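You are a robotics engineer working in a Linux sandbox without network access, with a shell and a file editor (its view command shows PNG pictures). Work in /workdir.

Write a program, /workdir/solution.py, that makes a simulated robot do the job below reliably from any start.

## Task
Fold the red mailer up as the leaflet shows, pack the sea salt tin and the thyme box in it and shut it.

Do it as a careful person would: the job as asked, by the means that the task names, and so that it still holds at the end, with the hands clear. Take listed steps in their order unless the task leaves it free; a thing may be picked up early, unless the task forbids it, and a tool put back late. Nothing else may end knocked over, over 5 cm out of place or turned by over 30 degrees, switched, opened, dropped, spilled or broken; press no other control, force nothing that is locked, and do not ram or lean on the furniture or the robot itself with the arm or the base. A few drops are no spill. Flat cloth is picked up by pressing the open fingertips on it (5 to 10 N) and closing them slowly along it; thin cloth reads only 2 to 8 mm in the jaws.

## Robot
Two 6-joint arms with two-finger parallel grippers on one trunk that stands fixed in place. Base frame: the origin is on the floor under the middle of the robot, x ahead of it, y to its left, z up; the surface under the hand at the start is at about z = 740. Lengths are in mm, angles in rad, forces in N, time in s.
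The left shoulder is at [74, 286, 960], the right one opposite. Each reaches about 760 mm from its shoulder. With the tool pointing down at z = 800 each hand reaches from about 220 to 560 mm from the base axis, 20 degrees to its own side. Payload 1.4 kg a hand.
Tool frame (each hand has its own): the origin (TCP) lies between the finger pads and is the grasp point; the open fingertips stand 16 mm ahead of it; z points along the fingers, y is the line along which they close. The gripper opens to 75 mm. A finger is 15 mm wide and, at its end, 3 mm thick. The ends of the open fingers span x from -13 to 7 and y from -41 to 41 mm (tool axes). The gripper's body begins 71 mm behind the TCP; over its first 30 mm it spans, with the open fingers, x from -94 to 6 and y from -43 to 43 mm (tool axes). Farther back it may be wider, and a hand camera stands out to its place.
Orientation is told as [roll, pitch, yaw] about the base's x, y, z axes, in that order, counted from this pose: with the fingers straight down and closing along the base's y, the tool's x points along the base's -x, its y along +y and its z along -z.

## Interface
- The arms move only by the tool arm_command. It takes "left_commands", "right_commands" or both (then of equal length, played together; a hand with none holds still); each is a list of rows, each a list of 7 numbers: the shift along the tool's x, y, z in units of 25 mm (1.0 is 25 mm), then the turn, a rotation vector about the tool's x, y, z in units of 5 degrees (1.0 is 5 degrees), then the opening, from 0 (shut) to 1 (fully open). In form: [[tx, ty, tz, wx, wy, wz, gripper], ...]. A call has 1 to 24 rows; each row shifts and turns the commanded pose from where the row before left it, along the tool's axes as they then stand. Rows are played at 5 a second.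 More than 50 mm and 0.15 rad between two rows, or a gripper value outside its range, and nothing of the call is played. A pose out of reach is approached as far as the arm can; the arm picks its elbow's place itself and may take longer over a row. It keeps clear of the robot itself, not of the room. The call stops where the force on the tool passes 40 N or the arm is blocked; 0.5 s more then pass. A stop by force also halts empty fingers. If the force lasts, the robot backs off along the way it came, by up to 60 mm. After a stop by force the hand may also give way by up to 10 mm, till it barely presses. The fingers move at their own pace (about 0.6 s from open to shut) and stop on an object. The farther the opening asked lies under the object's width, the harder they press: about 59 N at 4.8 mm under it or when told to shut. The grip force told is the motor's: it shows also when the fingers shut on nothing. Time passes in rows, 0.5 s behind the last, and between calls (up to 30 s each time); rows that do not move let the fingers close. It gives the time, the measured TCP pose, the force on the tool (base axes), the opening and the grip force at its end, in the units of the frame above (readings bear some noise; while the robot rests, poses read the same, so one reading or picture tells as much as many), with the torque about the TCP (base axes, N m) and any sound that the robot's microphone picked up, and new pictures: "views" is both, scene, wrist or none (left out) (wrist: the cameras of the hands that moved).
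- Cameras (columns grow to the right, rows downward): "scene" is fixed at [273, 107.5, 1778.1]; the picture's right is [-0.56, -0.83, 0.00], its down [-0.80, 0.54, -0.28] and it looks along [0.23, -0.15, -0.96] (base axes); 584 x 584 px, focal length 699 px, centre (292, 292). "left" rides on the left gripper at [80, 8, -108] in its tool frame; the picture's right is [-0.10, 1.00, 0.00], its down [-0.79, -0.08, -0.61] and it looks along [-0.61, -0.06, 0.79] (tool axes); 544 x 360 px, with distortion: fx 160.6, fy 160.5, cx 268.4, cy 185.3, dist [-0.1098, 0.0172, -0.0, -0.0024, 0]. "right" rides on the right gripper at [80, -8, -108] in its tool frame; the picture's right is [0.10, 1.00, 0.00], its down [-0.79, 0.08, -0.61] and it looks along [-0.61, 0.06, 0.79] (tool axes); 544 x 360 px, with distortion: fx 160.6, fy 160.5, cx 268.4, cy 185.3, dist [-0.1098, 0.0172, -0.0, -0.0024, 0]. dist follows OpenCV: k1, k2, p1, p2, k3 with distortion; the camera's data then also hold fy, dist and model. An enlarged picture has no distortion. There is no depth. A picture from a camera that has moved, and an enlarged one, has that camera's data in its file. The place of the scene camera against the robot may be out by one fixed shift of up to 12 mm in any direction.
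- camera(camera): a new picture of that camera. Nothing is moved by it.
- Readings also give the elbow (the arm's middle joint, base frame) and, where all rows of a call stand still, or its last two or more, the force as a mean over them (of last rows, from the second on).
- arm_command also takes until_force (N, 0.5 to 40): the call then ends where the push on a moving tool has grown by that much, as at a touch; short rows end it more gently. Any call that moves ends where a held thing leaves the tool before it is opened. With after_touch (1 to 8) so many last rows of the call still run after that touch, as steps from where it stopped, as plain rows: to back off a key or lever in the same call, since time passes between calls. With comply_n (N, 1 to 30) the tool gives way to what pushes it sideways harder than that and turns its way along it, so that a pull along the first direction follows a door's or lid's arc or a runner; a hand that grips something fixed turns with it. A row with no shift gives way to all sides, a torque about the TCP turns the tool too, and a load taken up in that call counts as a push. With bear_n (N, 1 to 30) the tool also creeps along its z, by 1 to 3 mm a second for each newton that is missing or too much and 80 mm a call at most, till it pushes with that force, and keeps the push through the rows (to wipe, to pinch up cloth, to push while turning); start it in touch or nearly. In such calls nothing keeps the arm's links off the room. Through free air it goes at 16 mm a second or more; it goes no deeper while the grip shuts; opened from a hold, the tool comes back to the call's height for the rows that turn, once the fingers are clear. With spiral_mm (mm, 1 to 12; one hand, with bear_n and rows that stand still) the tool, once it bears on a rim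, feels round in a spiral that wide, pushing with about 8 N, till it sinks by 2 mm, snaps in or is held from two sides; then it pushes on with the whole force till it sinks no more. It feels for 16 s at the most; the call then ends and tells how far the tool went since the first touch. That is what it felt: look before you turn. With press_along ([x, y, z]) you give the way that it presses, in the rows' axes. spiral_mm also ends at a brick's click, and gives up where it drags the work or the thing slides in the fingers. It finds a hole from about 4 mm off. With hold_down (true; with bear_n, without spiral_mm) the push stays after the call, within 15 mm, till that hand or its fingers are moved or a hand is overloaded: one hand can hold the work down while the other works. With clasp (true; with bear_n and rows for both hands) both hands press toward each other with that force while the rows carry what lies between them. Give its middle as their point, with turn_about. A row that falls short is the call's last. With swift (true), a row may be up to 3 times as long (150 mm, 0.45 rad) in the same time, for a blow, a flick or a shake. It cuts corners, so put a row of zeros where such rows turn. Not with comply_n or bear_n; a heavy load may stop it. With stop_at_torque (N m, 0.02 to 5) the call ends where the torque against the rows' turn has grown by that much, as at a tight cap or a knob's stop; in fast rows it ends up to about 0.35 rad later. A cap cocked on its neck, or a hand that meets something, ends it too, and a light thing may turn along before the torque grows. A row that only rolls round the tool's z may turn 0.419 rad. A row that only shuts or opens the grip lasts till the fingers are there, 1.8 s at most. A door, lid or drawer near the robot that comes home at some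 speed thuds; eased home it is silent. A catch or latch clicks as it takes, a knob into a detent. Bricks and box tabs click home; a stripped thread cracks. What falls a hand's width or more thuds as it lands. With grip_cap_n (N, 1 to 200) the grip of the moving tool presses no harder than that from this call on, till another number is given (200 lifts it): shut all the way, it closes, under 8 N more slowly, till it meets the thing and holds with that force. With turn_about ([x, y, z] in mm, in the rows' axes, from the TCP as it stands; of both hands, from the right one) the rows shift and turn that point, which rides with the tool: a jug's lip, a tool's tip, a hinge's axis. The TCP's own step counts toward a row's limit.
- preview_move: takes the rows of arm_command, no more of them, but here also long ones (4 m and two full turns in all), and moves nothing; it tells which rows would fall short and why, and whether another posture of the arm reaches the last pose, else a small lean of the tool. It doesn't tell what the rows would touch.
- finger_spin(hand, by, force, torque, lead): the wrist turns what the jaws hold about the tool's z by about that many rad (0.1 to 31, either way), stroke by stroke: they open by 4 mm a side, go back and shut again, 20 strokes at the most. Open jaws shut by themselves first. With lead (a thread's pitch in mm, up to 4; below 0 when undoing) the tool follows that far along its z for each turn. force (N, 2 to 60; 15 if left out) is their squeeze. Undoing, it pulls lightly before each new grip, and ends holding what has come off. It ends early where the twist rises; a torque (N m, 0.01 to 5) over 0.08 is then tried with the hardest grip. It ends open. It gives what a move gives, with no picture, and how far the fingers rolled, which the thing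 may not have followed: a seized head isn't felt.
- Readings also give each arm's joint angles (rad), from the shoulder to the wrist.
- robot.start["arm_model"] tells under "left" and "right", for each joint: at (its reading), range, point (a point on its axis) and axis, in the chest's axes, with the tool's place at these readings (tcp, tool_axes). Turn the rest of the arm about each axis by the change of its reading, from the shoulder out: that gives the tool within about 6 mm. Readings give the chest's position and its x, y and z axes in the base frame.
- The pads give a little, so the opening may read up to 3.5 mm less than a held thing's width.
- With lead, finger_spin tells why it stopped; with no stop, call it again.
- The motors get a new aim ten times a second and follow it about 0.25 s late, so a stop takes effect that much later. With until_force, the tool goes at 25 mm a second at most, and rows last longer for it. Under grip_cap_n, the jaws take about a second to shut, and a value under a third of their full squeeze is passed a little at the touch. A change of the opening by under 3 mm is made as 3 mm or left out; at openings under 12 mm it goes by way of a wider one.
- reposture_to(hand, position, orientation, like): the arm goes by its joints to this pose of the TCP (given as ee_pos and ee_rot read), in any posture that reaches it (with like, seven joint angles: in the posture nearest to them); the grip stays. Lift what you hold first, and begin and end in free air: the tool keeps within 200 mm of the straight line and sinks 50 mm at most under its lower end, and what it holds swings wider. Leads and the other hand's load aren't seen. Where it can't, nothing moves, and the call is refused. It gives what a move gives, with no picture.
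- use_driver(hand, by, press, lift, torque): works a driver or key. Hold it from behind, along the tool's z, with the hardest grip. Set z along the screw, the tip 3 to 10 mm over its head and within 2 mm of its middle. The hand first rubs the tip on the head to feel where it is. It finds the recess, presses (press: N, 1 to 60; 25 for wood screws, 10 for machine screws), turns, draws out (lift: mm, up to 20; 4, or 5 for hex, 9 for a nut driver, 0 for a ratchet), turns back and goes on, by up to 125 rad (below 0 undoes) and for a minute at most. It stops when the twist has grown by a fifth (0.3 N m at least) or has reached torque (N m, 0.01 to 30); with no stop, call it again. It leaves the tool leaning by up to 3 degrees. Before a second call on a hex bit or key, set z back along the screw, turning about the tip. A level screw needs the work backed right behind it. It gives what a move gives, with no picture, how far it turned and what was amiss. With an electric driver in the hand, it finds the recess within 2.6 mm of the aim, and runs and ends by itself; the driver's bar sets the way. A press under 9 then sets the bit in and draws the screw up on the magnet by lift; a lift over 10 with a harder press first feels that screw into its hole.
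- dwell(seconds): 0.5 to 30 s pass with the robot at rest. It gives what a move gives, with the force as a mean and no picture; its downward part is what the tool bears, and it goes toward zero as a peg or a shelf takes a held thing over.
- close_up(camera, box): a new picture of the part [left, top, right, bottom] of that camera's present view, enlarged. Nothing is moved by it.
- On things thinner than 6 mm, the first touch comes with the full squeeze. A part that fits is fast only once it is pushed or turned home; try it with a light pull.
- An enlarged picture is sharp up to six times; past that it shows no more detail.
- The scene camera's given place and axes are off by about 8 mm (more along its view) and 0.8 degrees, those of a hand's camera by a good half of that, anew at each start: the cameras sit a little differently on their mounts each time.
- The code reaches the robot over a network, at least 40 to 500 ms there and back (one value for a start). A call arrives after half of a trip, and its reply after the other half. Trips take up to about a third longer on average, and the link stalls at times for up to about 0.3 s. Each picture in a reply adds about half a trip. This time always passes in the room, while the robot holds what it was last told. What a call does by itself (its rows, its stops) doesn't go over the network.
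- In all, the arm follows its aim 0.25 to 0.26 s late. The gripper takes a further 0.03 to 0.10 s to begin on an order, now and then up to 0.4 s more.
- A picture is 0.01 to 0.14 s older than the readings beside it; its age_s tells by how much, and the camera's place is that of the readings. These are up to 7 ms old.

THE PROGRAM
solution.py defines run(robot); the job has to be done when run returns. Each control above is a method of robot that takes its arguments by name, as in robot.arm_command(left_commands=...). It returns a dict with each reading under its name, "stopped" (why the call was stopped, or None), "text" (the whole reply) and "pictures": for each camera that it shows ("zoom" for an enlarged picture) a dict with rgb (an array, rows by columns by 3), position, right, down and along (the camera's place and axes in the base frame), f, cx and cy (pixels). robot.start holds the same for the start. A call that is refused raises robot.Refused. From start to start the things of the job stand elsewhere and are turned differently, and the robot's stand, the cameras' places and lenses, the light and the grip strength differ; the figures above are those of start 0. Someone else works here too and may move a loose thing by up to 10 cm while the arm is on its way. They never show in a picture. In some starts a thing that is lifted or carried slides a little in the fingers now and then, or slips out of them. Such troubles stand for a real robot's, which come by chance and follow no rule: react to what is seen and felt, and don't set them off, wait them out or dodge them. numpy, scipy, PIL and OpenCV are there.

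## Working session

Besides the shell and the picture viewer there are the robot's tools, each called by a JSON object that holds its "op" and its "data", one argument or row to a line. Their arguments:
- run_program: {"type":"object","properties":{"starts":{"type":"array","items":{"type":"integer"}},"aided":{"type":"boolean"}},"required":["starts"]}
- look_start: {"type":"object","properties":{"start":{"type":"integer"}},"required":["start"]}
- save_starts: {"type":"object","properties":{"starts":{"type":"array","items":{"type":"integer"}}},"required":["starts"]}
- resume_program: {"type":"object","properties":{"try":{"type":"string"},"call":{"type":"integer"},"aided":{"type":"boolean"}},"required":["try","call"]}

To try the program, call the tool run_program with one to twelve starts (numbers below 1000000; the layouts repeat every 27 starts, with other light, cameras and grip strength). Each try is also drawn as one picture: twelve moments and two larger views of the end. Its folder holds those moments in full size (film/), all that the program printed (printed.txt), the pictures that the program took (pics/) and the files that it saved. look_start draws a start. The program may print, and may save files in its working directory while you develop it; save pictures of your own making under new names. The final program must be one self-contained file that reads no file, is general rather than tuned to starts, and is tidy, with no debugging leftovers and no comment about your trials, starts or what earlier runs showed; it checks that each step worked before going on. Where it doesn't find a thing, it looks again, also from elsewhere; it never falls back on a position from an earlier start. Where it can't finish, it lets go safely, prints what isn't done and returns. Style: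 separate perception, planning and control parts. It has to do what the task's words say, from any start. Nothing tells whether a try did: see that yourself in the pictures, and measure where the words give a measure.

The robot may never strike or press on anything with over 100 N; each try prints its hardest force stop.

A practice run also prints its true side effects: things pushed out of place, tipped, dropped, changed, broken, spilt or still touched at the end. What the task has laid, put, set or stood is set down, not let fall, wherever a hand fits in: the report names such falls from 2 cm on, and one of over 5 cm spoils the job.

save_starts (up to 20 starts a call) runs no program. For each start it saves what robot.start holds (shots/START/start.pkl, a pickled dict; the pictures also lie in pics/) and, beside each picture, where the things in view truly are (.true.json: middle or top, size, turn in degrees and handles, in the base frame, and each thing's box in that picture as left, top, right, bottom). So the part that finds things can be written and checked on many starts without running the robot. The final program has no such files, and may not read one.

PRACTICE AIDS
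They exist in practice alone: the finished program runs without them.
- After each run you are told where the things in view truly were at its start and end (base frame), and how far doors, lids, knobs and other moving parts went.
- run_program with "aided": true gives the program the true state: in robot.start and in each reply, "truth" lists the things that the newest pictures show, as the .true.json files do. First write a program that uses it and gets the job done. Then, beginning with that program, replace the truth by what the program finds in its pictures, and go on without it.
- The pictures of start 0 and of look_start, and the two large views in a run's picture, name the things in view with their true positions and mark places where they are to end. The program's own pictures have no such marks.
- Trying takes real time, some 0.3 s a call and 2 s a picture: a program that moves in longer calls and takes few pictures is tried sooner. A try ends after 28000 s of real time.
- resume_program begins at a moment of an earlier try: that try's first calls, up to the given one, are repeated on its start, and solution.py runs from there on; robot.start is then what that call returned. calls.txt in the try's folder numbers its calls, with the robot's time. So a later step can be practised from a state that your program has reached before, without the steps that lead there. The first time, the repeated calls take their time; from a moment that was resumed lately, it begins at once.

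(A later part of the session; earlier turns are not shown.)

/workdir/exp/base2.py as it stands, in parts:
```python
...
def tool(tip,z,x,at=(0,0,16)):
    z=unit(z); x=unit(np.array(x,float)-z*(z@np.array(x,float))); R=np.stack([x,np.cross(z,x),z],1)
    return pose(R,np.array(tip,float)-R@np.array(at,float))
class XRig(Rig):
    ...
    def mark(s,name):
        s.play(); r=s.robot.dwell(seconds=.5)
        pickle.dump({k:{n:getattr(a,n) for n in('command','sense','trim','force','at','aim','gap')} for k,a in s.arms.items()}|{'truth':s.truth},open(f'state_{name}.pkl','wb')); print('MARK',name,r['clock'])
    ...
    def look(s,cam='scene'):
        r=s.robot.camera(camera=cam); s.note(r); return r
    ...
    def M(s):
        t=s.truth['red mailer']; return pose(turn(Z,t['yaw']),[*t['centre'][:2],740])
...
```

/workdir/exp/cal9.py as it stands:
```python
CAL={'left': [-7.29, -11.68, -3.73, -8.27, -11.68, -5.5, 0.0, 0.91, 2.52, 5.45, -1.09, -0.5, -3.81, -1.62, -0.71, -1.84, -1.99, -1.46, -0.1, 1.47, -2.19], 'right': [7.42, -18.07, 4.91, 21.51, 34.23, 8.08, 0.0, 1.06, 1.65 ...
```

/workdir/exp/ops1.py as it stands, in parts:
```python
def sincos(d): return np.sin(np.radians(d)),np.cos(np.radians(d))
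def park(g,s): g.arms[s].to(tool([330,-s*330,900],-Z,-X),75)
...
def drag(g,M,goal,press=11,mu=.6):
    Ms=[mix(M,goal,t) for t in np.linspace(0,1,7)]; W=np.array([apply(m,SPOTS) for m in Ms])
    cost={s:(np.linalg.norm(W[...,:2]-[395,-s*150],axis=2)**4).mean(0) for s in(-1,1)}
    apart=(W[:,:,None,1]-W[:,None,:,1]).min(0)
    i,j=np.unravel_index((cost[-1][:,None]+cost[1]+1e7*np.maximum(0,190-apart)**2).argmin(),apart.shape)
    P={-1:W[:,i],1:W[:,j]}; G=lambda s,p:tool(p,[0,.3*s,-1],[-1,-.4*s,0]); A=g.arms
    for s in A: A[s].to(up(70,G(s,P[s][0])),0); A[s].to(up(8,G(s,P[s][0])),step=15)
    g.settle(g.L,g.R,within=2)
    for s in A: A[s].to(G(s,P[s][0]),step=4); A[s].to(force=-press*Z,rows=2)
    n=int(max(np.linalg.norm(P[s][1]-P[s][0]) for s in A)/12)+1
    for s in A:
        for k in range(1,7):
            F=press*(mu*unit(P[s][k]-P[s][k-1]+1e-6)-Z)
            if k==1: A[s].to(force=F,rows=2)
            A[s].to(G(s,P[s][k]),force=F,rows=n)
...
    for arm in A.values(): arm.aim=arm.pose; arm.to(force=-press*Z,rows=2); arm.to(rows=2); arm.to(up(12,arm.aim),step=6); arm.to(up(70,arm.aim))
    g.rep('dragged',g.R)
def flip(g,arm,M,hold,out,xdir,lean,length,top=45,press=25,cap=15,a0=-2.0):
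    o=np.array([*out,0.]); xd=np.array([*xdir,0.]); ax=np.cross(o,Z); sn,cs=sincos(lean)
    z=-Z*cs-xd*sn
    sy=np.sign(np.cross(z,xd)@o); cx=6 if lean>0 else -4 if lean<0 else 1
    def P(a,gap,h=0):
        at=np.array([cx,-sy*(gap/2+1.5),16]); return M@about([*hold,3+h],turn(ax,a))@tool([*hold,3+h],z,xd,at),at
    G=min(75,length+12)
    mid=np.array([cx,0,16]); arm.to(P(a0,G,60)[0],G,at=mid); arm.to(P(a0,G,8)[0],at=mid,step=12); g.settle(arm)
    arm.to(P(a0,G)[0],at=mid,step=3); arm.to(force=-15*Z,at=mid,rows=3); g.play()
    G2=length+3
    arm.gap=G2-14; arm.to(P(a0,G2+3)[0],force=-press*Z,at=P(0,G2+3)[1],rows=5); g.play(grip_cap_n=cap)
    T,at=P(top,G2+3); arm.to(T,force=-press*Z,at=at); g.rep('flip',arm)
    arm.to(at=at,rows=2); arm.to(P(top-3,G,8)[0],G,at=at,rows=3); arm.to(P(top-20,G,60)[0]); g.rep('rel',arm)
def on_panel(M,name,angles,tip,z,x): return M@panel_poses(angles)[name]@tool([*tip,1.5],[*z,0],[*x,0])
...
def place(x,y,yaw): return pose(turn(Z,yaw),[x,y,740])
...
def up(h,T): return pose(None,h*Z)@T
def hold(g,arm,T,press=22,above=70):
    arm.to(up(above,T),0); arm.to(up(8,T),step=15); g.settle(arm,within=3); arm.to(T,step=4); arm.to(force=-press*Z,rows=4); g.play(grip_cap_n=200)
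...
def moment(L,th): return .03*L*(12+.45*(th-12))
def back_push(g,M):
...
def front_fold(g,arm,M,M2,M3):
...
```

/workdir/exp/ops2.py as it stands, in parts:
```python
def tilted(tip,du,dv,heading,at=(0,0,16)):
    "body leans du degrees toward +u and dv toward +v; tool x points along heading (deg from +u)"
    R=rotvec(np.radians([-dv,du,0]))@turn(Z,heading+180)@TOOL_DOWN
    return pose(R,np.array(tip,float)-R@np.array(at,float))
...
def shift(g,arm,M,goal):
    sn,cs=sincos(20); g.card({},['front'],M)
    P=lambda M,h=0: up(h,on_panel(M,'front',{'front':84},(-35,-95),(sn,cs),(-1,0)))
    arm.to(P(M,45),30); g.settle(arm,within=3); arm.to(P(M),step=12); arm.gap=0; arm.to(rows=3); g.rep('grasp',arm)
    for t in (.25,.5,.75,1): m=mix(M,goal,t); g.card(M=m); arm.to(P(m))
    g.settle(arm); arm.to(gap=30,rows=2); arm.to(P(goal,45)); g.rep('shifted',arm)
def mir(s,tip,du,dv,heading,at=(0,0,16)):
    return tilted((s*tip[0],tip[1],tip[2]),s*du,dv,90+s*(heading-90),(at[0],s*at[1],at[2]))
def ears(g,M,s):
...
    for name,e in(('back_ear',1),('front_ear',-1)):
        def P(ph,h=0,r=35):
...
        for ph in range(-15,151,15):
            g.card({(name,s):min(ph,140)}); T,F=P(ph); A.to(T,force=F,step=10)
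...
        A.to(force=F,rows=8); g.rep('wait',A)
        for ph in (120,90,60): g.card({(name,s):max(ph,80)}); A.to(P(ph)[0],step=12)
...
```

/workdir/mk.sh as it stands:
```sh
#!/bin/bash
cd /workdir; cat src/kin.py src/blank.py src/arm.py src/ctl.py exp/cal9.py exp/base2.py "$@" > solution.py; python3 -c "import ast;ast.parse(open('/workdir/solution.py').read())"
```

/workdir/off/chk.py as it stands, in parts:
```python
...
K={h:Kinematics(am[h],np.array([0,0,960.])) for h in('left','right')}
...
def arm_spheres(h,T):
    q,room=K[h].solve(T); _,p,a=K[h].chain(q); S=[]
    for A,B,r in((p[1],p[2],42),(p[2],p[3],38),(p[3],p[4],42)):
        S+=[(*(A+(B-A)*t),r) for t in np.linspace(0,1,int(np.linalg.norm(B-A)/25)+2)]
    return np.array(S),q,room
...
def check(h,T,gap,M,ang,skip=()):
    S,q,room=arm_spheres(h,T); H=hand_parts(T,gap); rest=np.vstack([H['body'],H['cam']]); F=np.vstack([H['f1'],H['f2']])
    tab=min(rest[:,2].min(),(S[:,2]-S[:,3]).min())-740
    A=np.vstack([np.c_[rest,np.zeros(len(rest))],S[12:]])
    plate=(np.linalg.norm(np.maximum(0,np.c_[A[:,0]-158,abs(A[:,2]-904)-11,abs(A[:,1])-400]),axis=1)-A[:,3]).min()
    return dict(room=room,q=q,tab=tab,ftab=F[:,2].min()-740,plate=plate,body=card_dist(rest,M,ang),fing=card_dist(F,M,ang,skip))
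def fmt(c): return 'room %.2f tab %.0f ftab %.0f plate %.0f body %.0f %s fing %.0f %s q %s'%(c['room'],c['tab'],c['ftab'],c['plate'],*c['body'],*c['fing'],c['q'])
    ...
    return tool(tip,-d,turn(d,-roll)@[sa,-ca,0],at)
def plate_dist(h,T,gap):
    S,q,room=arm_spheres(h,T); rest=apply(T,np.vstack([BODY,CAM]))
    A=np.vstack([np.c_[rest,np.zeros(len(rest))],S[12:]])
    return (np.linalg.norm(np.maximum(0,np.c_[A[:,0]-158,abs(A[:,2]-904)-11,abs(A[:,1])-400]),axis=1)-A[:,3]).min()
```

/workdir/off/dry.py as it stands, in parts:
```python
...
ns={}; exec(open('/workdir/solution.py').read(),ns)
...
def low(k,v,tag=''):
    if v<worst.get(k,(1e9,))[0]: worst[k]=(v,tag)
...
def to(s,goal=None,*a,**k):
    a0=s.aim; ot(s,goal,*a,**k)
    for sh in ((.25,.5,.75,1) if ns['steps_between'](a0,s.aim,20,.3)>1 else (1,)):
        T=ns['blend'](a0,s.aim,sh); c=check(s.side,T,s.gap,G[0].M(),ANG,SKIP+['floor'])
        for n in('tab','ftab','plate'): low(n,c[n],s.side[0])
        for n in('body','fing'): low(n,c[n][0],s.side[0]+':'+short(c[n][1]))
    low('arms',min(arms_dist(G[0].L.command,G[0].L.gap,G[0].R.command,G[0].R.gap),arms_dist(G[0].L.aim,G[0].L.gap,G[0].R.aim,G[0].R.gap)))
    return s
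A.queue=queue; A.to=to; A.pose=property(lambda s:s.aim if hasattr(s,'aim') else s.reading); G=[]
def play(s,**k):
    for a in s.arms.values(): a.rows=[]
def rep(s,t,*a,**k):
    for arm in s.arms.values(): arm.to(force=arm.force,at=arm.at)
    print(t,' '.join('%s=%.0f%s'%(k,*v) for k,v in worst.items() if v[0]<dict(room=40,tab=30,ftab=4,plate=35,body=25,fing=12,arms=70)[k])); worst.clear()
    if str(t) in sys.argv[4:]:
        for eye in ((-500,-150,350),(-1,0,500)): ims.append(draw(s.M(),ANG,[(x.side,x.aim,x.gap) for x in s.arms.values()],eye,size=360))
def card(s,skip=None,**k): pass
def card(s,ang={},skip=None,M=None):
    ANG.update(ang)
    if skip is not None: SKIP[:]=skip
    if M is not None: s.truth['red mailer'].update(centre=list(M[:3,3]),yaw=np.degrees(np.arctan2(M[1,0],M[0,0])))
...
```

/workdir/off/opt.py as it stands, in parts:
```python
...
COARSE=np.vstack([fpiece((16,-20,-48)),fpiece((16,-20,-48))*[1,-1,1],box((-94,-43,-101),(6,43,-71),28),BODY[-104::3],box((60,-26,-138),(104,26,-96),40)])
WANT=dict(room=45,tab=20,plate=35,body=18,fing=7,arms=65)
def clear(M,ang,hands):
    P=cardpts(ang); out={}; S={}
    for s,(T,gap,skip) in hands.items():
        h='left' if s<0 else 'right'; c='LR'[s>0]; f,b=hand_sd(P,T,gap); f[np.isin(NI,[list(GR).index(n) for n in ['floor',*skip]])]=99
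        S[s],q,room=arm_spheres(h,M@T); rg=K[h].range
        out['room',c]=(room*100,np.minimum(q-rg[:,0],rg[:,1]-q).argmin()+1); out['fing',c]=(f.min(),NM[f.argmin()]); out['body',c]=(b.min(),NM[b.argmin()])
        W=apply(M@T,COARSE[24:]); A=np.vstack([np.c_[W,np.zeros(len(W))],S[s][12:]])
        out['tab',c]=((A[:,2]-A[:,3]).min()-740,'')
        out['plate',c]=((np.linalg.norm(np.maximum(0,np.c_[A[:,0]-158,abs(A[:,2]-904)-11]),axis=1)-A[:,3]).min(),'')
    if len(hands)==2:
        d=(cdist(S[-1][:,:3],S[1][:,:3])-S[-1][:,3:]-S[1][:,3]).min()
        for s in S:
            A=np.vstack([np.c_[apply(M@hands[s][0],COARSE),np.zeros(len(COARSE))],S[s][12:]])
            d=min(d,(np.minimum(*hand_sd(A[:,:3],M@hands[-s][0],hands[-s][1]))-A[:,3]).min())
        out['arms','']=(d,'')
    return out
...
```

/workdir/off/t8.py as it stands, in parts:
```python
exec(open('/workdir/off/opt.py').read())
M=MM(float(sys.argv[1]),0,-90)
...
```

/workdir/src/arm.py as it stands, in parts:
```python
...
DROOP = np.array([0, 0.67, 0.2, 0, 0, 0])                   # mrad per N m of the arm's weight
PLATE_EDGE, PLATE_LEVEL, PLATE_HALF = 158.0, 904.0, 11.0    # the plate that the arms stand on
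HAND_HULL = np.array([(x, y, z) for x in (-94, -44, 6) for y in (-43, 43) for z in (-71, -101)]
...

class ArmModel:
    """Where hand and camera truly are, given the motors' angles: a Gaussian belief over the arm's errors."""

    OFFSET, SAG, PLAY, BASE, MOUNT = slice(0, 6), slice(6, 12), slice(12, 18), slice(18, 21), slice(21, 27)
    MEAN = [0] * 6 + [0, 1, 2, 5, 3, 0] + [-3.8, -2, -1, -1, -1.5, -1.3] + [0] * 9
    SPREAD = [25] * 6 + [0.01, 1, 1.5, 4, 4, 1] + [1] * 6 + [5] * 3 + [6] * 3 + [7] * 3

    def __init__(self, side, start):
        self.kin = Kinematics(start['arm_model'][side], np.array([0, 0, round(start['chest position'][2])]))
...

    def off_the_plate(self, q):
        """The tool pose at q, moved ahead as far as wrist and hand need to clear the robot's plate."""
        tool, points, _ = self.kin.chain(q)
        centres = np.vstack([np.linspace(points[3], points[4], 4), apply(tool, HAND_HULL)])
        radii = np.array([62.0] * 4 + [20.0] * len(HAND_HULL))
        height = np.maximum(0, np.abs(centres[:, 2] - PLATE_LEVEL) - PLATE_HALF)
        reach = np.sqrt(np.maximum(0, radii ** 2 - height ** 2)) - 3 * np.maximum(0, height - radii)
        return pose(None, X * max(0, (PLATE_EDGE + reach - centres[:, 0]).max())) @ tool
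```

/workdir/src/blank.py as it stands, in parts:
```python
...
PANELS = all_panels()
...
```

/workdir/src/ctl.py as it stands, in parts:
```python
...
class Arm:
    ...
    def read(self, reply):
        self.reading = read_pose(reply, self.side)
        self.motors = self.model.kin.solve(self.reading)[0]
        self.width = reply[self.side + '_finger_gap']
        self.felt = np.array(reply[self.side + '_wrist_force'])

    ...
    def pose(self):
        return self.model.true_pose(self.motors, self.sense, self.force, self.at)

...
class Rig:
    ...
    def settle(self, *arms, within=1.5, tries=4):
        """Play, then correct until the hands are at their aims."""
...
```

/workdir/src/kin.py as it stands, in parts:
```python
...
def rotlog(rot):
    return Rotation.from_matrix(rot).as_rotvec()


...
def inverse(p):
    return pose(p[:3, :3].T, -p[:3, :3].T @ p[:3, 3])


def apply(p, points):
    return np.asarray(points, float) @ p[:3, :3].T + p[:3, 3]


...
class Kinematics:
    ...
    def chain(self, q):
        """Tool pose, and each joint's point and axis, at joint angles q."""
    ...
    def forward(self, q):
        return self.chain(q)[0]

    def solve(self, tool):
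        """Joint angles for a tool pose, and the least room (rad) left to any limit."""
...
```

```bash
cd /workdir && python3 - <<'E'
s=open('exp/ops2.py').read()
s=s[:s.index('def ears(')]
s+='''def ears(g,M,s):
    A=g.arms[s]; g.card({'front':82,'back':82},[('front_ear',s),('back_ear',s),('outer',-s)],M)
    for name,e in(('back_ear',1),('front_ear',-1)):
        def P(ph,h=0,r=35):
            sn,c=sincos(ph); o=[np.interp(ph,[0,140],k) for k in (((50,27),(-25,-30),(-103,-10)) if e>0 else ((28,40),(-15,-12),(-28,-45)))]
            return M@mir(s,(85+r*c+5*sn,e*(57-r*sn+5*c),28+h),*o), M[:3,:3]@[-s*sn,-e*c,0]*moment(55,max(ph,0))/r
        T=P(-35)[0]; out=pose(None,M[:3,:3]@[s*35,0,8])@T; A.to(up(70,out),0); A.to(out); A.to(T,step=15); g.rep(name,A)
        for ph in range(-15,151,15):
            g.card({(name,s):min(ph,140)}); T,F=P(ph); A.to(T,force=F,step=10)
            if ph in(90,150): g.settle(A,within=5,tries=1); g.rep(ph,A)
        A.to(force=F,rows=8); g.rep('wait',A)
        for ph in (120,90,60): g.card({(name,s):max(ph,80)}); A.to(P(ph)[0],step=12)
        A.to(pose(None,M[:3,:3]@[s*50,0,45])@A.aim); g.rep('rel',A)
def side(g,M,s):
    A=g.arms[s]; g.card({},[('outer',s),('top',s),('inner',s),('outer',-s)],M); D=lambda u,w:M[:3,:3]@[s*u,0,w]
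    def go(u,w,tilt,gap,F=(0,0),**k):
        at=np.array([1,s*gap/2,16]); A.to(M@mir(s,(u,-12,w),tilt,-16,-90,(1,gap/2,16)),gap,force=D(*F),at=at,**k)
    go(235,60,45,0); go(228,8,56,0); g.settle(A,within=2,tries=2); go(203,8,56,0,step=8); g.rep('under',A)
    go(188,32,56,0,step=8); go(160,45,56,0,step=8); g.rep('lift',A)
    go(125,42,56,0,(-1.5,1),step=8); g.card({('outer',s):55}); g.rep('slide',A)
    go(105,48,50,0,(-2.5,0),step=8); go(91,52,45,0,(-4,0),step=8); g.card({('outer',s):90}); g.rep('up',A)
    go(91,54,45,40,(-4,0),rows=4); g.rep('V',A); go(91,54,40,60,(-4,0),rows=3)
    go(91,54,15,55,(-4,0)); g.card({('top',s):45,('inner',s):45}); g.rep('over',A)
    go(91,48,0,52,(-4,-2),step=4); g.rep('level',A)
    go(91,32,0,46,(-2,-3),step=4); g.card({('top',s):70,('inner',s):70}); g.rep('down',A)
    go(91,24,0,30,(-2,-3),rows=4); g.rep('squeeze',A); g.look(A.side)
    A.gap=0; A.to(M@mir(s,(85,-12,24),0,-16,-90,(1,0,16)),rows=4); g.play(grip_cap_n=30); g.rep('shut',A); g.look(A.side)
    A.to(gap=40,rows=3); A.to(up(70,A.aim)); g.rep('rel',A); g.look(A.side)
'''
open('exp/ops2.py','w').write(s)
s=open('exp/ops1.py').read()
s=s.replace("g.rep('drag',g.L)","g.card(M=goal); g.rep('drag',g.L)").replace("g.play(grip_cap_n=cap); g.rep('pinch',arm)","g.play(grip_cap_n=cap)")
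open('exp/ops1.py','w').write(s)
E
cat > exp/e13.py <<'E'
def run(robot):
    g=XRig(robot); L,R=g.L,g.R; g.card({},list(PANELS))
    drag(g,g.M(),place(390,0,-100)); park(g,-1); g.play()
    flip(g,R,g.M(),(152,0),(1,0),(0,-1),0,61,top=50)
    flip(g,R,g.M(),(40,-47),(0,-1),(1,0),15,60,top=45)
    flip(g,R,g.M(),(100,45),(0,1),(1,0),15,63,top=48); park(g,1); g.play()
    flip(g,L,g.M(),(-152,0),(-1,0),(0,-1),0,61,top=50)
    g.mark('flipped')
    front_fold(g,L,g.M(),place(360,0,-72),place(375,10,-126)); g.mark('front')
    back_push(g,g.M()); park(g,1); g.mark('back')
    shift(g,L,g.M(),place(400,0,-90)); g.mark('shifted')
    H=g.M()@mir(-1,(80,-25,3),45,-15,-90,(5,0,16)); L.to(up(100,H),0); hold(g,L,H,press=24)
    ears(g,g.M(),1); g.mark('ears')
    side(g,g.M(),1); g.mark('side')
E
./mk.sh exp/ops1.py exp/ops2.py exp/e13.py;  python3 off/dry.py 419 -27 -90 | sed 's/ftab=-*[0-3][lr]//' | awk 'NF>1'
```

```text
Traceback (most recent call last):
  File "/workdir/off/dry.py", line 43, in <module>
    ns['run'](Fake())
    ~~~~~~~~~^^^^^^^^
  File "<string>", line 587, in run
  File "<string>", line 451, in drag
  File "/workdir/off/dry.py", line 24, in to
    for n in('body','fing'): low(n,c[n][0],s.side[0]+':'+short(c[n][1]))
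                                                         ~~~~~^^^^^^^^^
  File "/workdir/off/dry.py", line 16, in short
    def short(n): return n if isinstance(n,str) else n[0]+'LR'[n[1]>0]
                                                     ~^^^
TypeError: 'NoneType' object is not subscriptable
```

```bash
cd /workdir && sed -i 's/def short(n): return n if isinstance(n,str)/def short(n): return str(n) if not isinstance(n,tuple)/' off/dry.py; python3 off/dry.py 419 -27 -90 | sed 's/ftab=-*[0-3][lr]//' | awk 'NF>1'
```

```text
drag room=20l4 
flip room=39r4 
rel room=-3r4
flip room=37r4 
rel room=22r4
flip room=39l4 
rel room=7l4
fork room=26l3  plate=-5l
grasp room=37l3 plate=0l
160 room=14l4 tab=17l body=9l:back
back room=20l4 tab=29l
rel room=30l6
ready room=29l4 tab=15r  body=13l:innerL fing=6l:front_earL
in tab=15r  body=13l:innerL fing=6l:front_earL
38 room=22r5 tab=16l  body=3r:wingR fing=6l:front_earL
68 room=27r5 tab=16l  body=-1r:wingR fing=6l:front_earL
98 tab=16l  body=-1r:wingR fing=6l:front_earL
128 tab=16l  body=4l:wingL fing=6l:front_earL
148 tab=16l  body=0l:wingL fing=-1l:wingL
more tab=16l  body=0l:wingL fing=-1l:wingL
rel room=39r5 tab=16l  body=1r:wingR fing=6l:front_earL
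grasp room=32l4
back_ear  body=18l:wingL fing=2l:outerL
90 tab=25r  body=14r:wingR fing=-1r:wingR
150  body=18r:front_earR
wait  body=18l:wingL
rel tab=25r  body=12r:wingR fing=-1r:wingR
front_ear  body=18l:wingL
90  body=18l:wingL
150  body=18l:wingL fing=1r:front
wait  body=18l:wingL fing=1r:front
rel  body=18l:wingL
under tab=17r  body=18l:wingL
lift tab=23r  body=18l:wingL
slide  body=18r:innerR
up  body=3r:innerR fing=-1r:front_earR
V  body=18l:wingL fing=1r:front_earR
over  body=13r:innerR fing=-1r:front_earR
level  body=17r:lid fing=-0r:front_earR
down  body=15r:lid fing=-1r:front_earR
squeeze  body=14r:lid fing=-1r:front_earR
shut  body=14r:lid fing=-1r:front_earR
rel  body=14r:lid fing=7r:lid
```

```bash
cd /workdir && sed -i 's/place(390,0,-100)/place(390,0,-113)/; s/(0,-1),0,61/(0,-1),18,61/' exp/e13.py && sed -i 's/(u,-12,w),tilt,-16/(u,0,w),tilt,-20/; s/(85,-12,24),0,-16/(85,0,24),0,-20/' exp/ops2.py && ./mk.sh exp/ops1.py exp/ops2.py exp/e13.py; python3 off/dry.py 419 -27 -90 | sed 's/ftab=-*[0-3][lr]//;s/body=18l:wingL//' | awk 'NF>1' | sed -n '1,8p;26,40p'
```

```text
drag room=20r4 
flip  plate=16r
rel room=9r4
flip  plate=14r
fork room=20l3  plate=8l
grasp room=31l3 plate=14l
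160 room=14l4 tab=17l body=9l:back
back room=20l4 tab=29l
under tab=14r  
lift tab=20r  
slide  body=16r:innerR
up  body=2r:innerR fing=5r:front_earR
V   fing=7r:front_earR
over  body=11r:innerR fing=4r:wingR
level  body=14r:lid fing=5r:front_earR
down  body=12r:lid fing=1r:front_earR
squeeze  body=11r:lid fing=0r:front_earR
shut  body=11r:lid fing=-1r:front_earR
rel  body=11r:lid fing=2r:lid
```

{"op": "run_program", "data": {
  "starts": [9],
  "aided": true
}}

```text
start 9: the program crashed; ended at 25 s after 14 calls; force stops 0; side effects: kit box right roll is still touched; picture: runs/030_start9/film.png
truly, at the start (base frame, mm): red mailer middle [419.0, -27.0, 741.0], turned -90.0 degrees; sea salt tin middle [388.0, 271.0, 749.0], turned 149.0 degrees; red mailer inside top [423.0, -27.0, 743.0], turned -90.0 degrees; thyme box middle [570.0, -241.0, 749.0], turned -82.0 degrees; grooved side middle [339.0, -555.0, 764.0], turned 90.0 degrees; red mailer left front ear middle [337.0, 81.0, 741.0], turned to -0.0 degrees (shut 90.0, open 0.0); grooved side middle [410.0, -555.0, 764.0], turned -90.0 degrees; red mailer left inner wall middle [419.0, 159.0, 741.0], turned to 0.0 degrees (shut 90.0, open 0.0); red mailer left wall top middle [419.0, 126.0, 741.0], turned to 0.0 degrees (shut 90.0, open 0.0); red mailer left outer wall middle [419.0, 92.0, 741.0], turned to -0.0 degrees (shut 90.0, open 0.0); red mailer front wall middle [336.0, -27.0, 741.0], turned to 0.0 degrees (shut 90.0, open 0.0); red mailer left back ear middle [501.0, 81.0, 741.0], turned to 0.0 degrees (shut 90.0, open 0.0); carved tile middle [499.0, -540.0, 748.0], turned -96.0 degrees; carved tile middle [499.0, -620.0, 748.0], turned -86.0 degrees; red mailer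 back wall middle [502.0, -27.0, 741.0], turned to -0.0 degrees (shut 90.0, open 0.0); red mailer right inner wall middle [419.0, -213.0, 741.0], turned to 0.0 degrees (shut 90.0, open 0.0)
truly, at the end (base frame, mm): red mailer middle [386.0, -1.0, 742.0], turned -114.0 degrees; sea salt tin middle [388.0, 271.0, 749.0], turned 149.0 degrees; red mailer inside top [389.0, -3.0, 743.0], turned -114.0 degrees; thyme box middle [570.0, -241.0, 749.0], turned -82.0 degrees; red mailer right inner wall middle [310.0, -171.0, 741.0], turned to 0.0 degrees (shut 90.0, open 0.0); red mailer right wall top middle [323.0, -141.0, 741.0], turned to -0.0 degrees (shut 90.0, open 0.0); red mailer right outer wall middle [337.0, -110.0, 741.0], turned to -0.0 degrees (shut 90.0, open 0.0); red mailer right front ear middle [267.0, -66.0, 742.0], turned to 0.0 degrees (shut 90.0, open 0.0); red mailer right back ear middle [416.0, -133.0, 742.0], turned to 0.0 degrees (shut 90.0, open 0.0); red mailer right lid wing middle [495.0, -160.0, 742.0], turned to 0.0 degrees (shut 90.0, open 0.0); red mailer front wall middle [310.0, 32.0, 742.0], turned to 0.0 degrees (shut 90.0, open 0.0); red mailer back wall middle [462.0, -35.0, 742.0], turned to 0.0 degrees (shut 90.0, open 0.0); red mailer lid middle [536.0, -69.0, 742.0], turned to -0.0 degrees (shut 90.0, open 0.0); red mailer left front ear middle [356.0, 131.0, 742.0], turned to 0.0 degrees (shut 90.0, open 0.0); red mailer left inner wall middle [462.0, 168.0, 742.0], turned to 0.1 degrees (shut 90.0, open 0.0); red mailer left wall top middle [448.0, 138.0, 742.0], turned to -0.1 degrees (shut 90.0, open 0.0)
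truly, parts that move: red mailer left front ear turns from 90 (shut) to 0 (open) degrees: -0 at the start, -0 to -0 on the way, 0 at the end; red mailer left inner wall turns from 90 (shut) to 0 (open) degrees: 0 at the start, 0 to 0.1 on the way, 0.1 at the end; red mailer left wall top turns from 90 (shut) to 0 (open) degrees: 0 at the start, -0.1 to 0 on the way, -0.1 at the end; red mailer left outer wall turns from 90 (shut) to 0 (open) degrees: -0 at the start, -0 to -0 on the way, 0 at the end; red mailer front wall turns from 90 (shut) to 0 (open) degrees: 0 at the start, 0 to 0 on the way, 0 at the end; red mailer left back ear turns from 90 (shut) to 0 (open) degrees: 0 at the start, 0 to 0 on the way, 0 at the end; red mailer back wall turns from 90 (shut) to 0 (open) degrees: -0 at the start, -0 to -0 on the way, 0 at the end; red mailer right inner wall turns from 90 (shut) to 0 (open) degrees: 0 at the start, 0 to 0 on the way, 0 at the end
drag miss [-12   5  -2] rot [1 2 0] gap 0 F[  6 -11   9] [386, -1, 741] -114.0 t0 
dragged miss [-2  4  2] rot [ 1  1 -0] gap 0 F[ 1 -1 -4] [386, -1, 742] -114.0 t0 
  >> ["right hand out of reach, approached as far as the arm can: row 5 (row 5: the arm would meet the robot's body; short by 11.0 mm and"]
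Traceback (most recent call last):
  File "solution.py", line 588, in run
    flip(g,R,g.M(),(152,0),(1,0),(0,-1),18,61,top=50)
    ~~~~^^^^^^^^^^^^^^^^^^^^^^^^^^^^^^^^^^^^^^^^^^^^^
  File "solution.py", line 471, in flip
    arm.to(P(a0,G)[0],at=mid,step=3); arm.to(force=-15*Z,at=mid,rows=3); g.play()
                                                                         ~~~~~~^^
  File "solution.py", line 369, in play
    raise Blocked(reply['stopped'] or 'a pose was out of reach')
<run_path>.Blocked: a pose was out of reach
```

```bash
cd /workdir && cat > exp/e14.py <<'E'
def run(robot):
    g=XRig(robot); L,R=g.L,g.R; park(g,-1); R.to(tool([430,-150,900],-Z,-X),40); g.play()
    rng=np.random.default_rng(0); out=[]
    def row(a,b,gap): c=inverse(a)@b; return [*(c[:3,3]/25),*(np.degrees(rotlog(c[:3,:3]))/5),gap/75]
    while len(out)<450:
        du,dv=rng.uniform(-50,60),rng.uniform(-50,25)
        if np.hypot(du,dv)>62: continue
        T=place(450,rng.uniform(-330,60),-90)@tilted((0,0,rng.uniform(-40,200) if rng.random()<.4 else rng.uniform(-40,60)),du,dv,rng.uniform(-190,20))
        T2=T
        if R.model.kin.solve(T)[1]<.1: continue
        while R.model.kin.solve(pose(None,-10*X)@T2)[1]>.03 and T2[0,3]>120: T2=pose(None,-10*X)@T2
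        gap=float(rng.choice([0,75]))
        try: r=robot.preview_move(right_commands=[[float(v) for v in x] for x in(row(R.command,T,gap),row(T,T2,gap))])
        except robot.Refused as e: print(e); continue
        out.append((T,T2,gap,r['text']))
    pickle.dump(out,open('prev.pkl','wb'))
    for o in out[:3]: print(o[3][:400])
E
./mk.sh exp/ops1.py exp/ops2.py exp/e14.py
```

```text
(no output)
```

{"op": "run_program", "data": {
  "starts": [9],
  "aided": true
}}

```text
start 9: the program ran to its end; ended at 80 s after 451 calls; force stops 0; side effects: none; picture: runs/031_start9/film.png
truly, at the start (base frame, mm): red mailer middle [419.0, -27.0, 741.0], turned -90.0 degrees; sea salt tin middle [388.0, 271.0, 749.0], turned 149.0 degrees; red mailer inside top [423.0, -27.0, 743.0], turned -90.0 degrees; thyme box middle [570.0, -241.0, 749.0], turned -82.0 degrees; grooved side middle [339.0, -555.0, 764.0], turned 90.0 degrees; red mailer left front ear middle [337.0, 81.0, 741.0], turned to -0.0 degrees (shut 90.0, open 0.0); grooved side middle [410.0, -555.0, 764.0], turned -90.0 degrees; red mailer left inner wall middle [419.0, 159.0, 741.0], turned to 0.0 degrees (shut 90.0, open 0.0); red mailer left wall top middle [419.0, 126.0, 741.0], turned to 0.0 degrees (shut 90.0, open 0.0); red mailer left outer wall middle [419.0, 92.0, 741.0], turned to -0.0 degrees (shut 90.0, open 0.0); red mailer front wall middle [336.0, -27.0, 741.0], turned to 0.0 degrees (shut 90.0, open 0.0); red mailer left back ear middle [501.0, 81.0, 741.0], turned to 0.0 degrees (shut 90.0, open 0.0); carved tile middle [499.0, -540.0, 748.0], turned -96.0 degrees; carved tile middle [499.0, -620.0, 748.0], turned -86.0 degrees; red mailer back wall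 middle [502.0, -27.0, 741.0], turned to -0.0 degrees (shut 90.0, open 0.0); red mailer right inner wall middle [419.0, -213.0, 741.0], turned to 0.0 degrees (shut 90.0, open 0.0)
truly, at the end (base frame, mm): red mailer middle [419.0, -27.0, 741.0], turned -90.0 degrees; sea salt tin middle [388.0, 271.0, 749.0], turned 149.0 degrees; red mailer inside top [423.0, -27.0, 743.0], turned -90.0 degrees; thyme box middle [570.0, -241.0, 749.0], turned -82.0 degrees; red mailer right outer wall middle [419.0, -146.0, 741.0], turned to -0.0 degrees (shut 90.0, open 0.0); red mailer right wall top middle [419.0, -180.0, 741.0], turned to 0.0 degrees (shut 90.0, open 0.0); red mailer right inner wall middle [419.0, -213.0, 741.0], turned to 0.0 degrees (shut 90.0, open 0.0); red mailer right back ear middle [501.0, -135.0, 741.0], turned to 0.0 degrees (shut 90.0, open 0.0); red mailer right front ear middle [337.0, -135.0, 741.0], turned to -0.0 degrees (shut 90.0, open 0.0); red mailer back wall middle [502.0, -27.0, 741.0], turned to -0.0 degrees (shut 90.0, open 0.0); red mailer front wall middle [336.0, -27.0, 741.0], turned to 0.0 degrees (shut 90.0, open 0.0); red mailer right lid wing middle [584.0, -126.0, 741.0], turned to 0.0 degrees (shut 90.0, open 0.0); red mailer left inner wall middle [419.0, 159.0, 741.0], turned to 0.0 degrees (shut 90.0, open 0.0); red mailer lid middle [584.0, -27.0, 741.0], turned to -0.0 degrees (shut 90.0, open 0.0); red mailer left wall top middle [419.0, 126.0, 741.0], turned to 0.0 degrees (shut 90.0, open 0.0); red mailer left outer wall middle [419.0, 92.0, 741.0], turned to -0.0 degrees (shut 90.0, open 0.0)
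truly, parts that move: red mailer left front ear turns from 90 (shut) to 0 (open) degrees: -0 at the start, -0 to -0 on the way, -0 at the end; red mailer left inner wall turns from 90 (shut) to 0 (open) degrees: 0 at the start, 0 to 0 on the way, 0 at the end; red mailer left wall top turns from 90 (shut) to 0 (open) degrees: 0 at the start, 0 to 0 on the way, 0 at the end; red mailer left outer wall turns from 90 (shut) to 0 (open) degrees: -0 at the start, -0 to -0 on the way, -0 at the end; red mailer front wall turns from 90 (shut) to 0 (open) degrees: 0 at the start, 0 to 0 on the way, 0 at the end; red mailer left back ear turns from 90 (shut) to 0 (open) degrees: 0 at the start, 0 to 0 on the way, 0 at the end; red mailer back wall turns from 90 (shut) to 0 (open) degrees: -0 at the start, -0 to -0 on the way, -0 at the end; red mailer right inner wall turns from 90 (shut) to 0 (open) degrees: 0 at the start, 0 to 0 on the way, 0 at the end
every row is in reach
right hand would fall short: row 2 (row 2: the arm would meet the robot's body; short by 98.0 mm and 0.0 rad; no clear posture reaches the last pose from here)
right hand would fall short: row 2 (row 2: the arm would meet the robot's body; short by 137.0 mm and 0.0 rad; no clear posture reaches the last pose from here)
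```

```bash
cd /workdir && cat > off/t9.py <<'E'
exec(open('/workdir/off/chk.py').read())
import re
from scipy.optimize import least_squares
D=[];n=0
for T,T2,gap,t in pickle.load(open('/workdir/runs/031_start9/prev.pkl','rb')):
    m=re.search(r"row 2: the arm would meet the robot's body; short by ([\d.]+)",t)
    if 'row 1' in t: n+=1; continue
    if m:
        B=pose(None,X*float(m[1]))@T2; q=K['right'].solve(B)[0]; D.append((B,K['right'].chain(q)[1],gap,plate_dist('right',B,gap),q))
print(len(D),n)
pd=np.array([d[3] for d in D]); print(np.percentile(pd,[0,5,25,50,75,95,100]))
im=np.full((500,1500,3),255,np.uint8)
for B,p,gap,d,q in D:
    for k,(c,col) in enumerate(((p[3],(0,0,255)),(p[4],(255,0,0)),(apply(B,[80,0,-115]),(0,150,0)))):
        cv2.circle(im,(int(k*350+c[0]-50),int(1200-c[2])),2,col,-1)
    cv2.circle(im,(int(1050+p[3][0]),int(50-p[3][1])),2,(0,0,255) if d<30 else (0,0,0),-1)
for k in range(3): cv2.rectangle(im,(k*350,285),(k*350+108,307),(0,0,0),1)
cv2.imwrite('/workdir/pics/m.png',im); pickle.dump(D,open('/workdir/off/plate.pkl','wb'))
E
python3 off/t9.py
```

```text
359 0
[-42.   -12.41   0.     8.33  30.57  57.15 104.74]
```

View /workdir/pics/m.png

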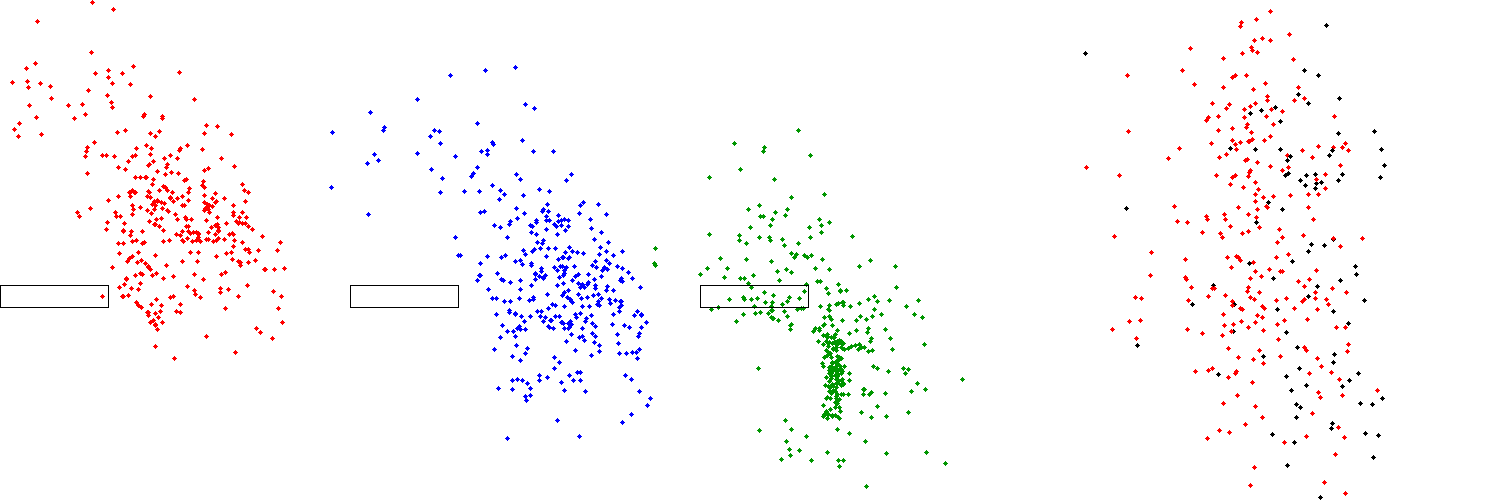

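```bash
cd /workdir && cat > off/t10.py <<'E'
exec(open('/workdir/off/chk.py').read())
from scipy.optimize import least_squares
D=pickle.load(open('/workdir/off/plate.pkl','rb'))
B=np.array([d[0] for d in D]); P=np.array([d[1] for d in D])
def ap(p): return B[:,:3,:3]@np.array(p,float)+B[:,:3,3]
def dist(x):
    C=np.stack([ap([x[8],-8,x[9]]),ap([-44,0,-85]),ap([-44,0,-140]),P[:,4],P[:,3]],1); r=np.array([30,x[3],x[4],x[5],x[6]])
    a=C[...,0]-x[0]; b=abs(C[...,2]-x[1])-x[2]
    box=np.hypot(np.maximum(a,0),np.maximum(b,0))+np.minimum(0,np.maximum(a,b))
    cyl=np.hypot(np.maximum(0,np.hypot(C[...,0]-60,abs(C[...,1])-300)-x[7]),np.maximum(0,C[...,2]-x[10]))
    return np.c_[box-r,cyl-r]
s=least_squares(lambda x:dist(x).min(1),[158,825,35,50,40,45,45,50,80,-115,980],loss='cauchy',f_scale=4)
d=dist(s.x); print(s.x,np.bincount(d.argmin(1)),np.percentile(d.min(1),[0,2,10,25,50,75,90,98,100]))
for i in np.argsort(-d.min(1))[:12]: print(d[i].min().round(),d[i].argmin(),apply(B[i],[0,0,16]).round(),P[i,3].round(),apply(B[i],[80,0,-115]).round(),D[i][4])
E
python3 off/t10.py
```

```text
[ 149.03  832.45   32.93   74.01    0.55   64.38   53.99   41.97   86.36 -122.2  1014.42] [158 129   0  15  19  25  11   0   0   2] [-56.97 -19.28 -10.94  -4.05  -0.01   3.05   8.59  27.3   60.31]
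60.0 1 [130. -49. 913.] [  35.   -3. 1143.] [  60. -130. 1022.] [1.65 0.14 1.98 1.06 2.12 0.12]
53.0 1 [144.  47. 898.] [  78.  -82. 1113.] [  6.   7. 952.] [ 1.49 -0.11  2.37  0.3   2.1   1.41]
38.0 1 [138. -54. 869.] [  77.  -25. 1118.] [  6. -12. 934.] [1.51 0.1  2.14 1.06 2.14 1.87]
33.0 1 [151.  18. 866.] [ 162.  -94. 1098.] [  96. -105.  940.] [ 1.11 -0.03  2.37  0.25  1.33  0.35]
29.0 1 [147.  32. 887.] [  70. -125. 1076.] [  5.   3. 937.] [ 1.51 -0.2   2.61  0.03  2.18  1.61]
28.0 1 [ 185. -124.  853.] [ 200.  -56. 1103.] [ 110. -154.  984.] [1.05 0.15 2.15 0.94 1.76 0.33]
27.0 5 [ 172. -277.  935.] [ 180.  -98. 1116.] [  85. -242. 1057.] [ 1.03 -0.05  2.3   1.43  2.13  0.35]
27.0 0 [151.  -1. 860.] [ 119. -108. 1094.] [  90. -128.  921.] [ 1.27 -0.14  2.48  0.19  1.61  0.19]
27.0 5 [ 159. -281.  856.] [ 245. -259. 1101.] [ 113. -210.  984.] [ 0.22 -0.21  2.5   1.07  1.76  0.77]
25.0 1 [146. -52. 857.] [ 163.  -54. 1117.] [ 172. -156.  968.] [ 1.17  0.07  2.18  0.76  1.37 -0.49]
22.0 1 [ 185. -245.  832.] [ 256. -301. 1075.] [ 171. -190.  975.] [-0.   -0.11  2.54  0.9   1.47  1.03]
21.0 6 [ 187. -210.  856.] [ 138. -250. 1110.] [  90. -153.  960.] [ 0.57 -0.72  2.73  0.86  1.76  1.32]
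```

```bash
cd /workdir
python3 - <<'E'
s=open('src/arm.py').read()
i=s.index('PLATE_EDGE, PLATE'); j=s.index('class ArmModel')
s=s[:i]+'''STAND_EDGE, STAND_LEVEL, STAND_HALF = 159.0, 832.0, 38.0    # the beam that the arms stand on, with a margin


'''+s[j:]
i=s.index('    def off_the_plate')
s=s[:i]+'''    def off_the_stand(self, q):
        """The tool pose at q, moved ahead as far as wrist, hand and camera need to clear the robot's stand."""
        tool, points, _ = self.kin.chain(q)
        centres = np.vstack([points[3:5], apply(tool, [(-44, 0, -85), (86, 0, -122)])])
        radii = np.array([54, 64, 74, 32.0])
        height = np.maximum(0, np.abs(centres[:, 2] - STAND_LEVEL) - STAND_HALF)
        reach = np.sqrt(np.maximum(0, radii ** 2 - height ** 2)) - 3 * np.maximum(0, height - radii)
        return pose(None, X * max(0, (STAND_EDGE + reach - centres[:, 0]).max())) @ tool
'''
open('src/arm.py','w').write(s)
s=open('src/ctl.py').read().replace('off_the_plate','off_the_stand'); open('src/ctl.py','w').write(s)
s=open('off/chk.py').read()
s=s[:s.index('def plate_dist')]+'''def plate_dist(h,T,gap=0,S=None):
    if S is None: S=arm_spheres(h,T)[0]
    C=np.vstack([S[-4,:3],S[-1,:3],apply(T,[(-44,0,-85),(86,0,-122)])])
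    a=C[:,0]-149; b=abs(C[:,2]-832)-33
    return (np.hypot(np.maximum(a,0),np.maximum(b,0))+np.minimum(0,np.maximum(a,b))-[54,64,74,32]).min()
'''
s=s.replace("    return dict(room=room","    plate=plate_dist(h,T,gap,S)\n    return dict(room=room")
open('off/chk.py','w').write(s)
s=open('off/opt.py').read()
s=s.replace("((np.linalg.norm(np.maximum(0,np.c_[A[:,0]-158,abs(A[:,2]-904)-11]),axis=1)-A[:,3]).min(),'')","(plate_dist(h,M@T,gap,S[s]),'')").replace('plate=35','plate=28')
open('off/opt.py','w').write(s)
s=open('off/dry.py').read()
s=s.replace("A.queue=queue;","AM=ns['ArmModel']; og=AM.off_the_stand\ndef guard(s,q): T=og(s,q); low('guard',s.kin.forward(q)[0,3]-T[0,3]); return T\nAM.off_the_stand=guard\nA.queue=queue;").replace("plate=35,","plate=20,guard=-.5,")
open('off/dry.py','w').write(s)
E
sed -i 's/(1,0),(0,-1),18,61/(1,0),(0,-1),4,61/;s/(0,-1),18,61/(0,-1),12,61/' exp/e13.py; sed -i 's/P(top-20,G,60)/P(top-35,G,50)/' exp/ops1.py;  ./mk.sh exp/ops1.py exp/ops2.py exp/e13.py; python3 off/dry.py 419 -27 -90 | sed 's/ftab=-*[0-3][lr]//;s/body=18l:wingL//' | grep -E 'guard|plate|room=([0-9]|1[0-9]|-.*)[lr]'; python3 -c "
exec(open('off/chk.py').read()); print(K['left'].link, arm_spheres('left',tool([400,0,740],-Z,-X))[0][-6:])"
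```

```text
rel room=-5r4
fork room=18l3 
160 room=14l4 tab=17l body=9l:back
73.90579029100991 [[444.07  -0.02 996.22  38.  ]
 [444.07  -0.02 996.22  42.  ]
 [451.85  -6.08 977.74  42.  ]
 [459.64 -12.14 959.27  42.  ]
 [467.42 -18.2  940.79  42.  ]
 [475.21 -24.26 922.31  42.  ]]
```

```bash
cd /workdir && sed -i 's/S\[-4,:3\]/S[-5,:3]/' off/chk.py; sed -i 's/(1,0),(0,-1),4,61,top=50/(1,0),(0,-1),8,61,top=45/' exp/e13.py; ./mk.sh exp/ops1.py exp/ops2.py exp/e13.py; python3 off/dry.py 419 -27 -90 | sed 's/ftab=-*[0-3][lr]//;s/body=18l:wingL//' | grep -E 'guard|plate|room=([0-9]|1[0-9]|-.*)[lr]'
```

```text
flip guard=-4 
rel room=13r4
fork room=18l3 
160 room=14l4 tab=17l body=9l:back
```

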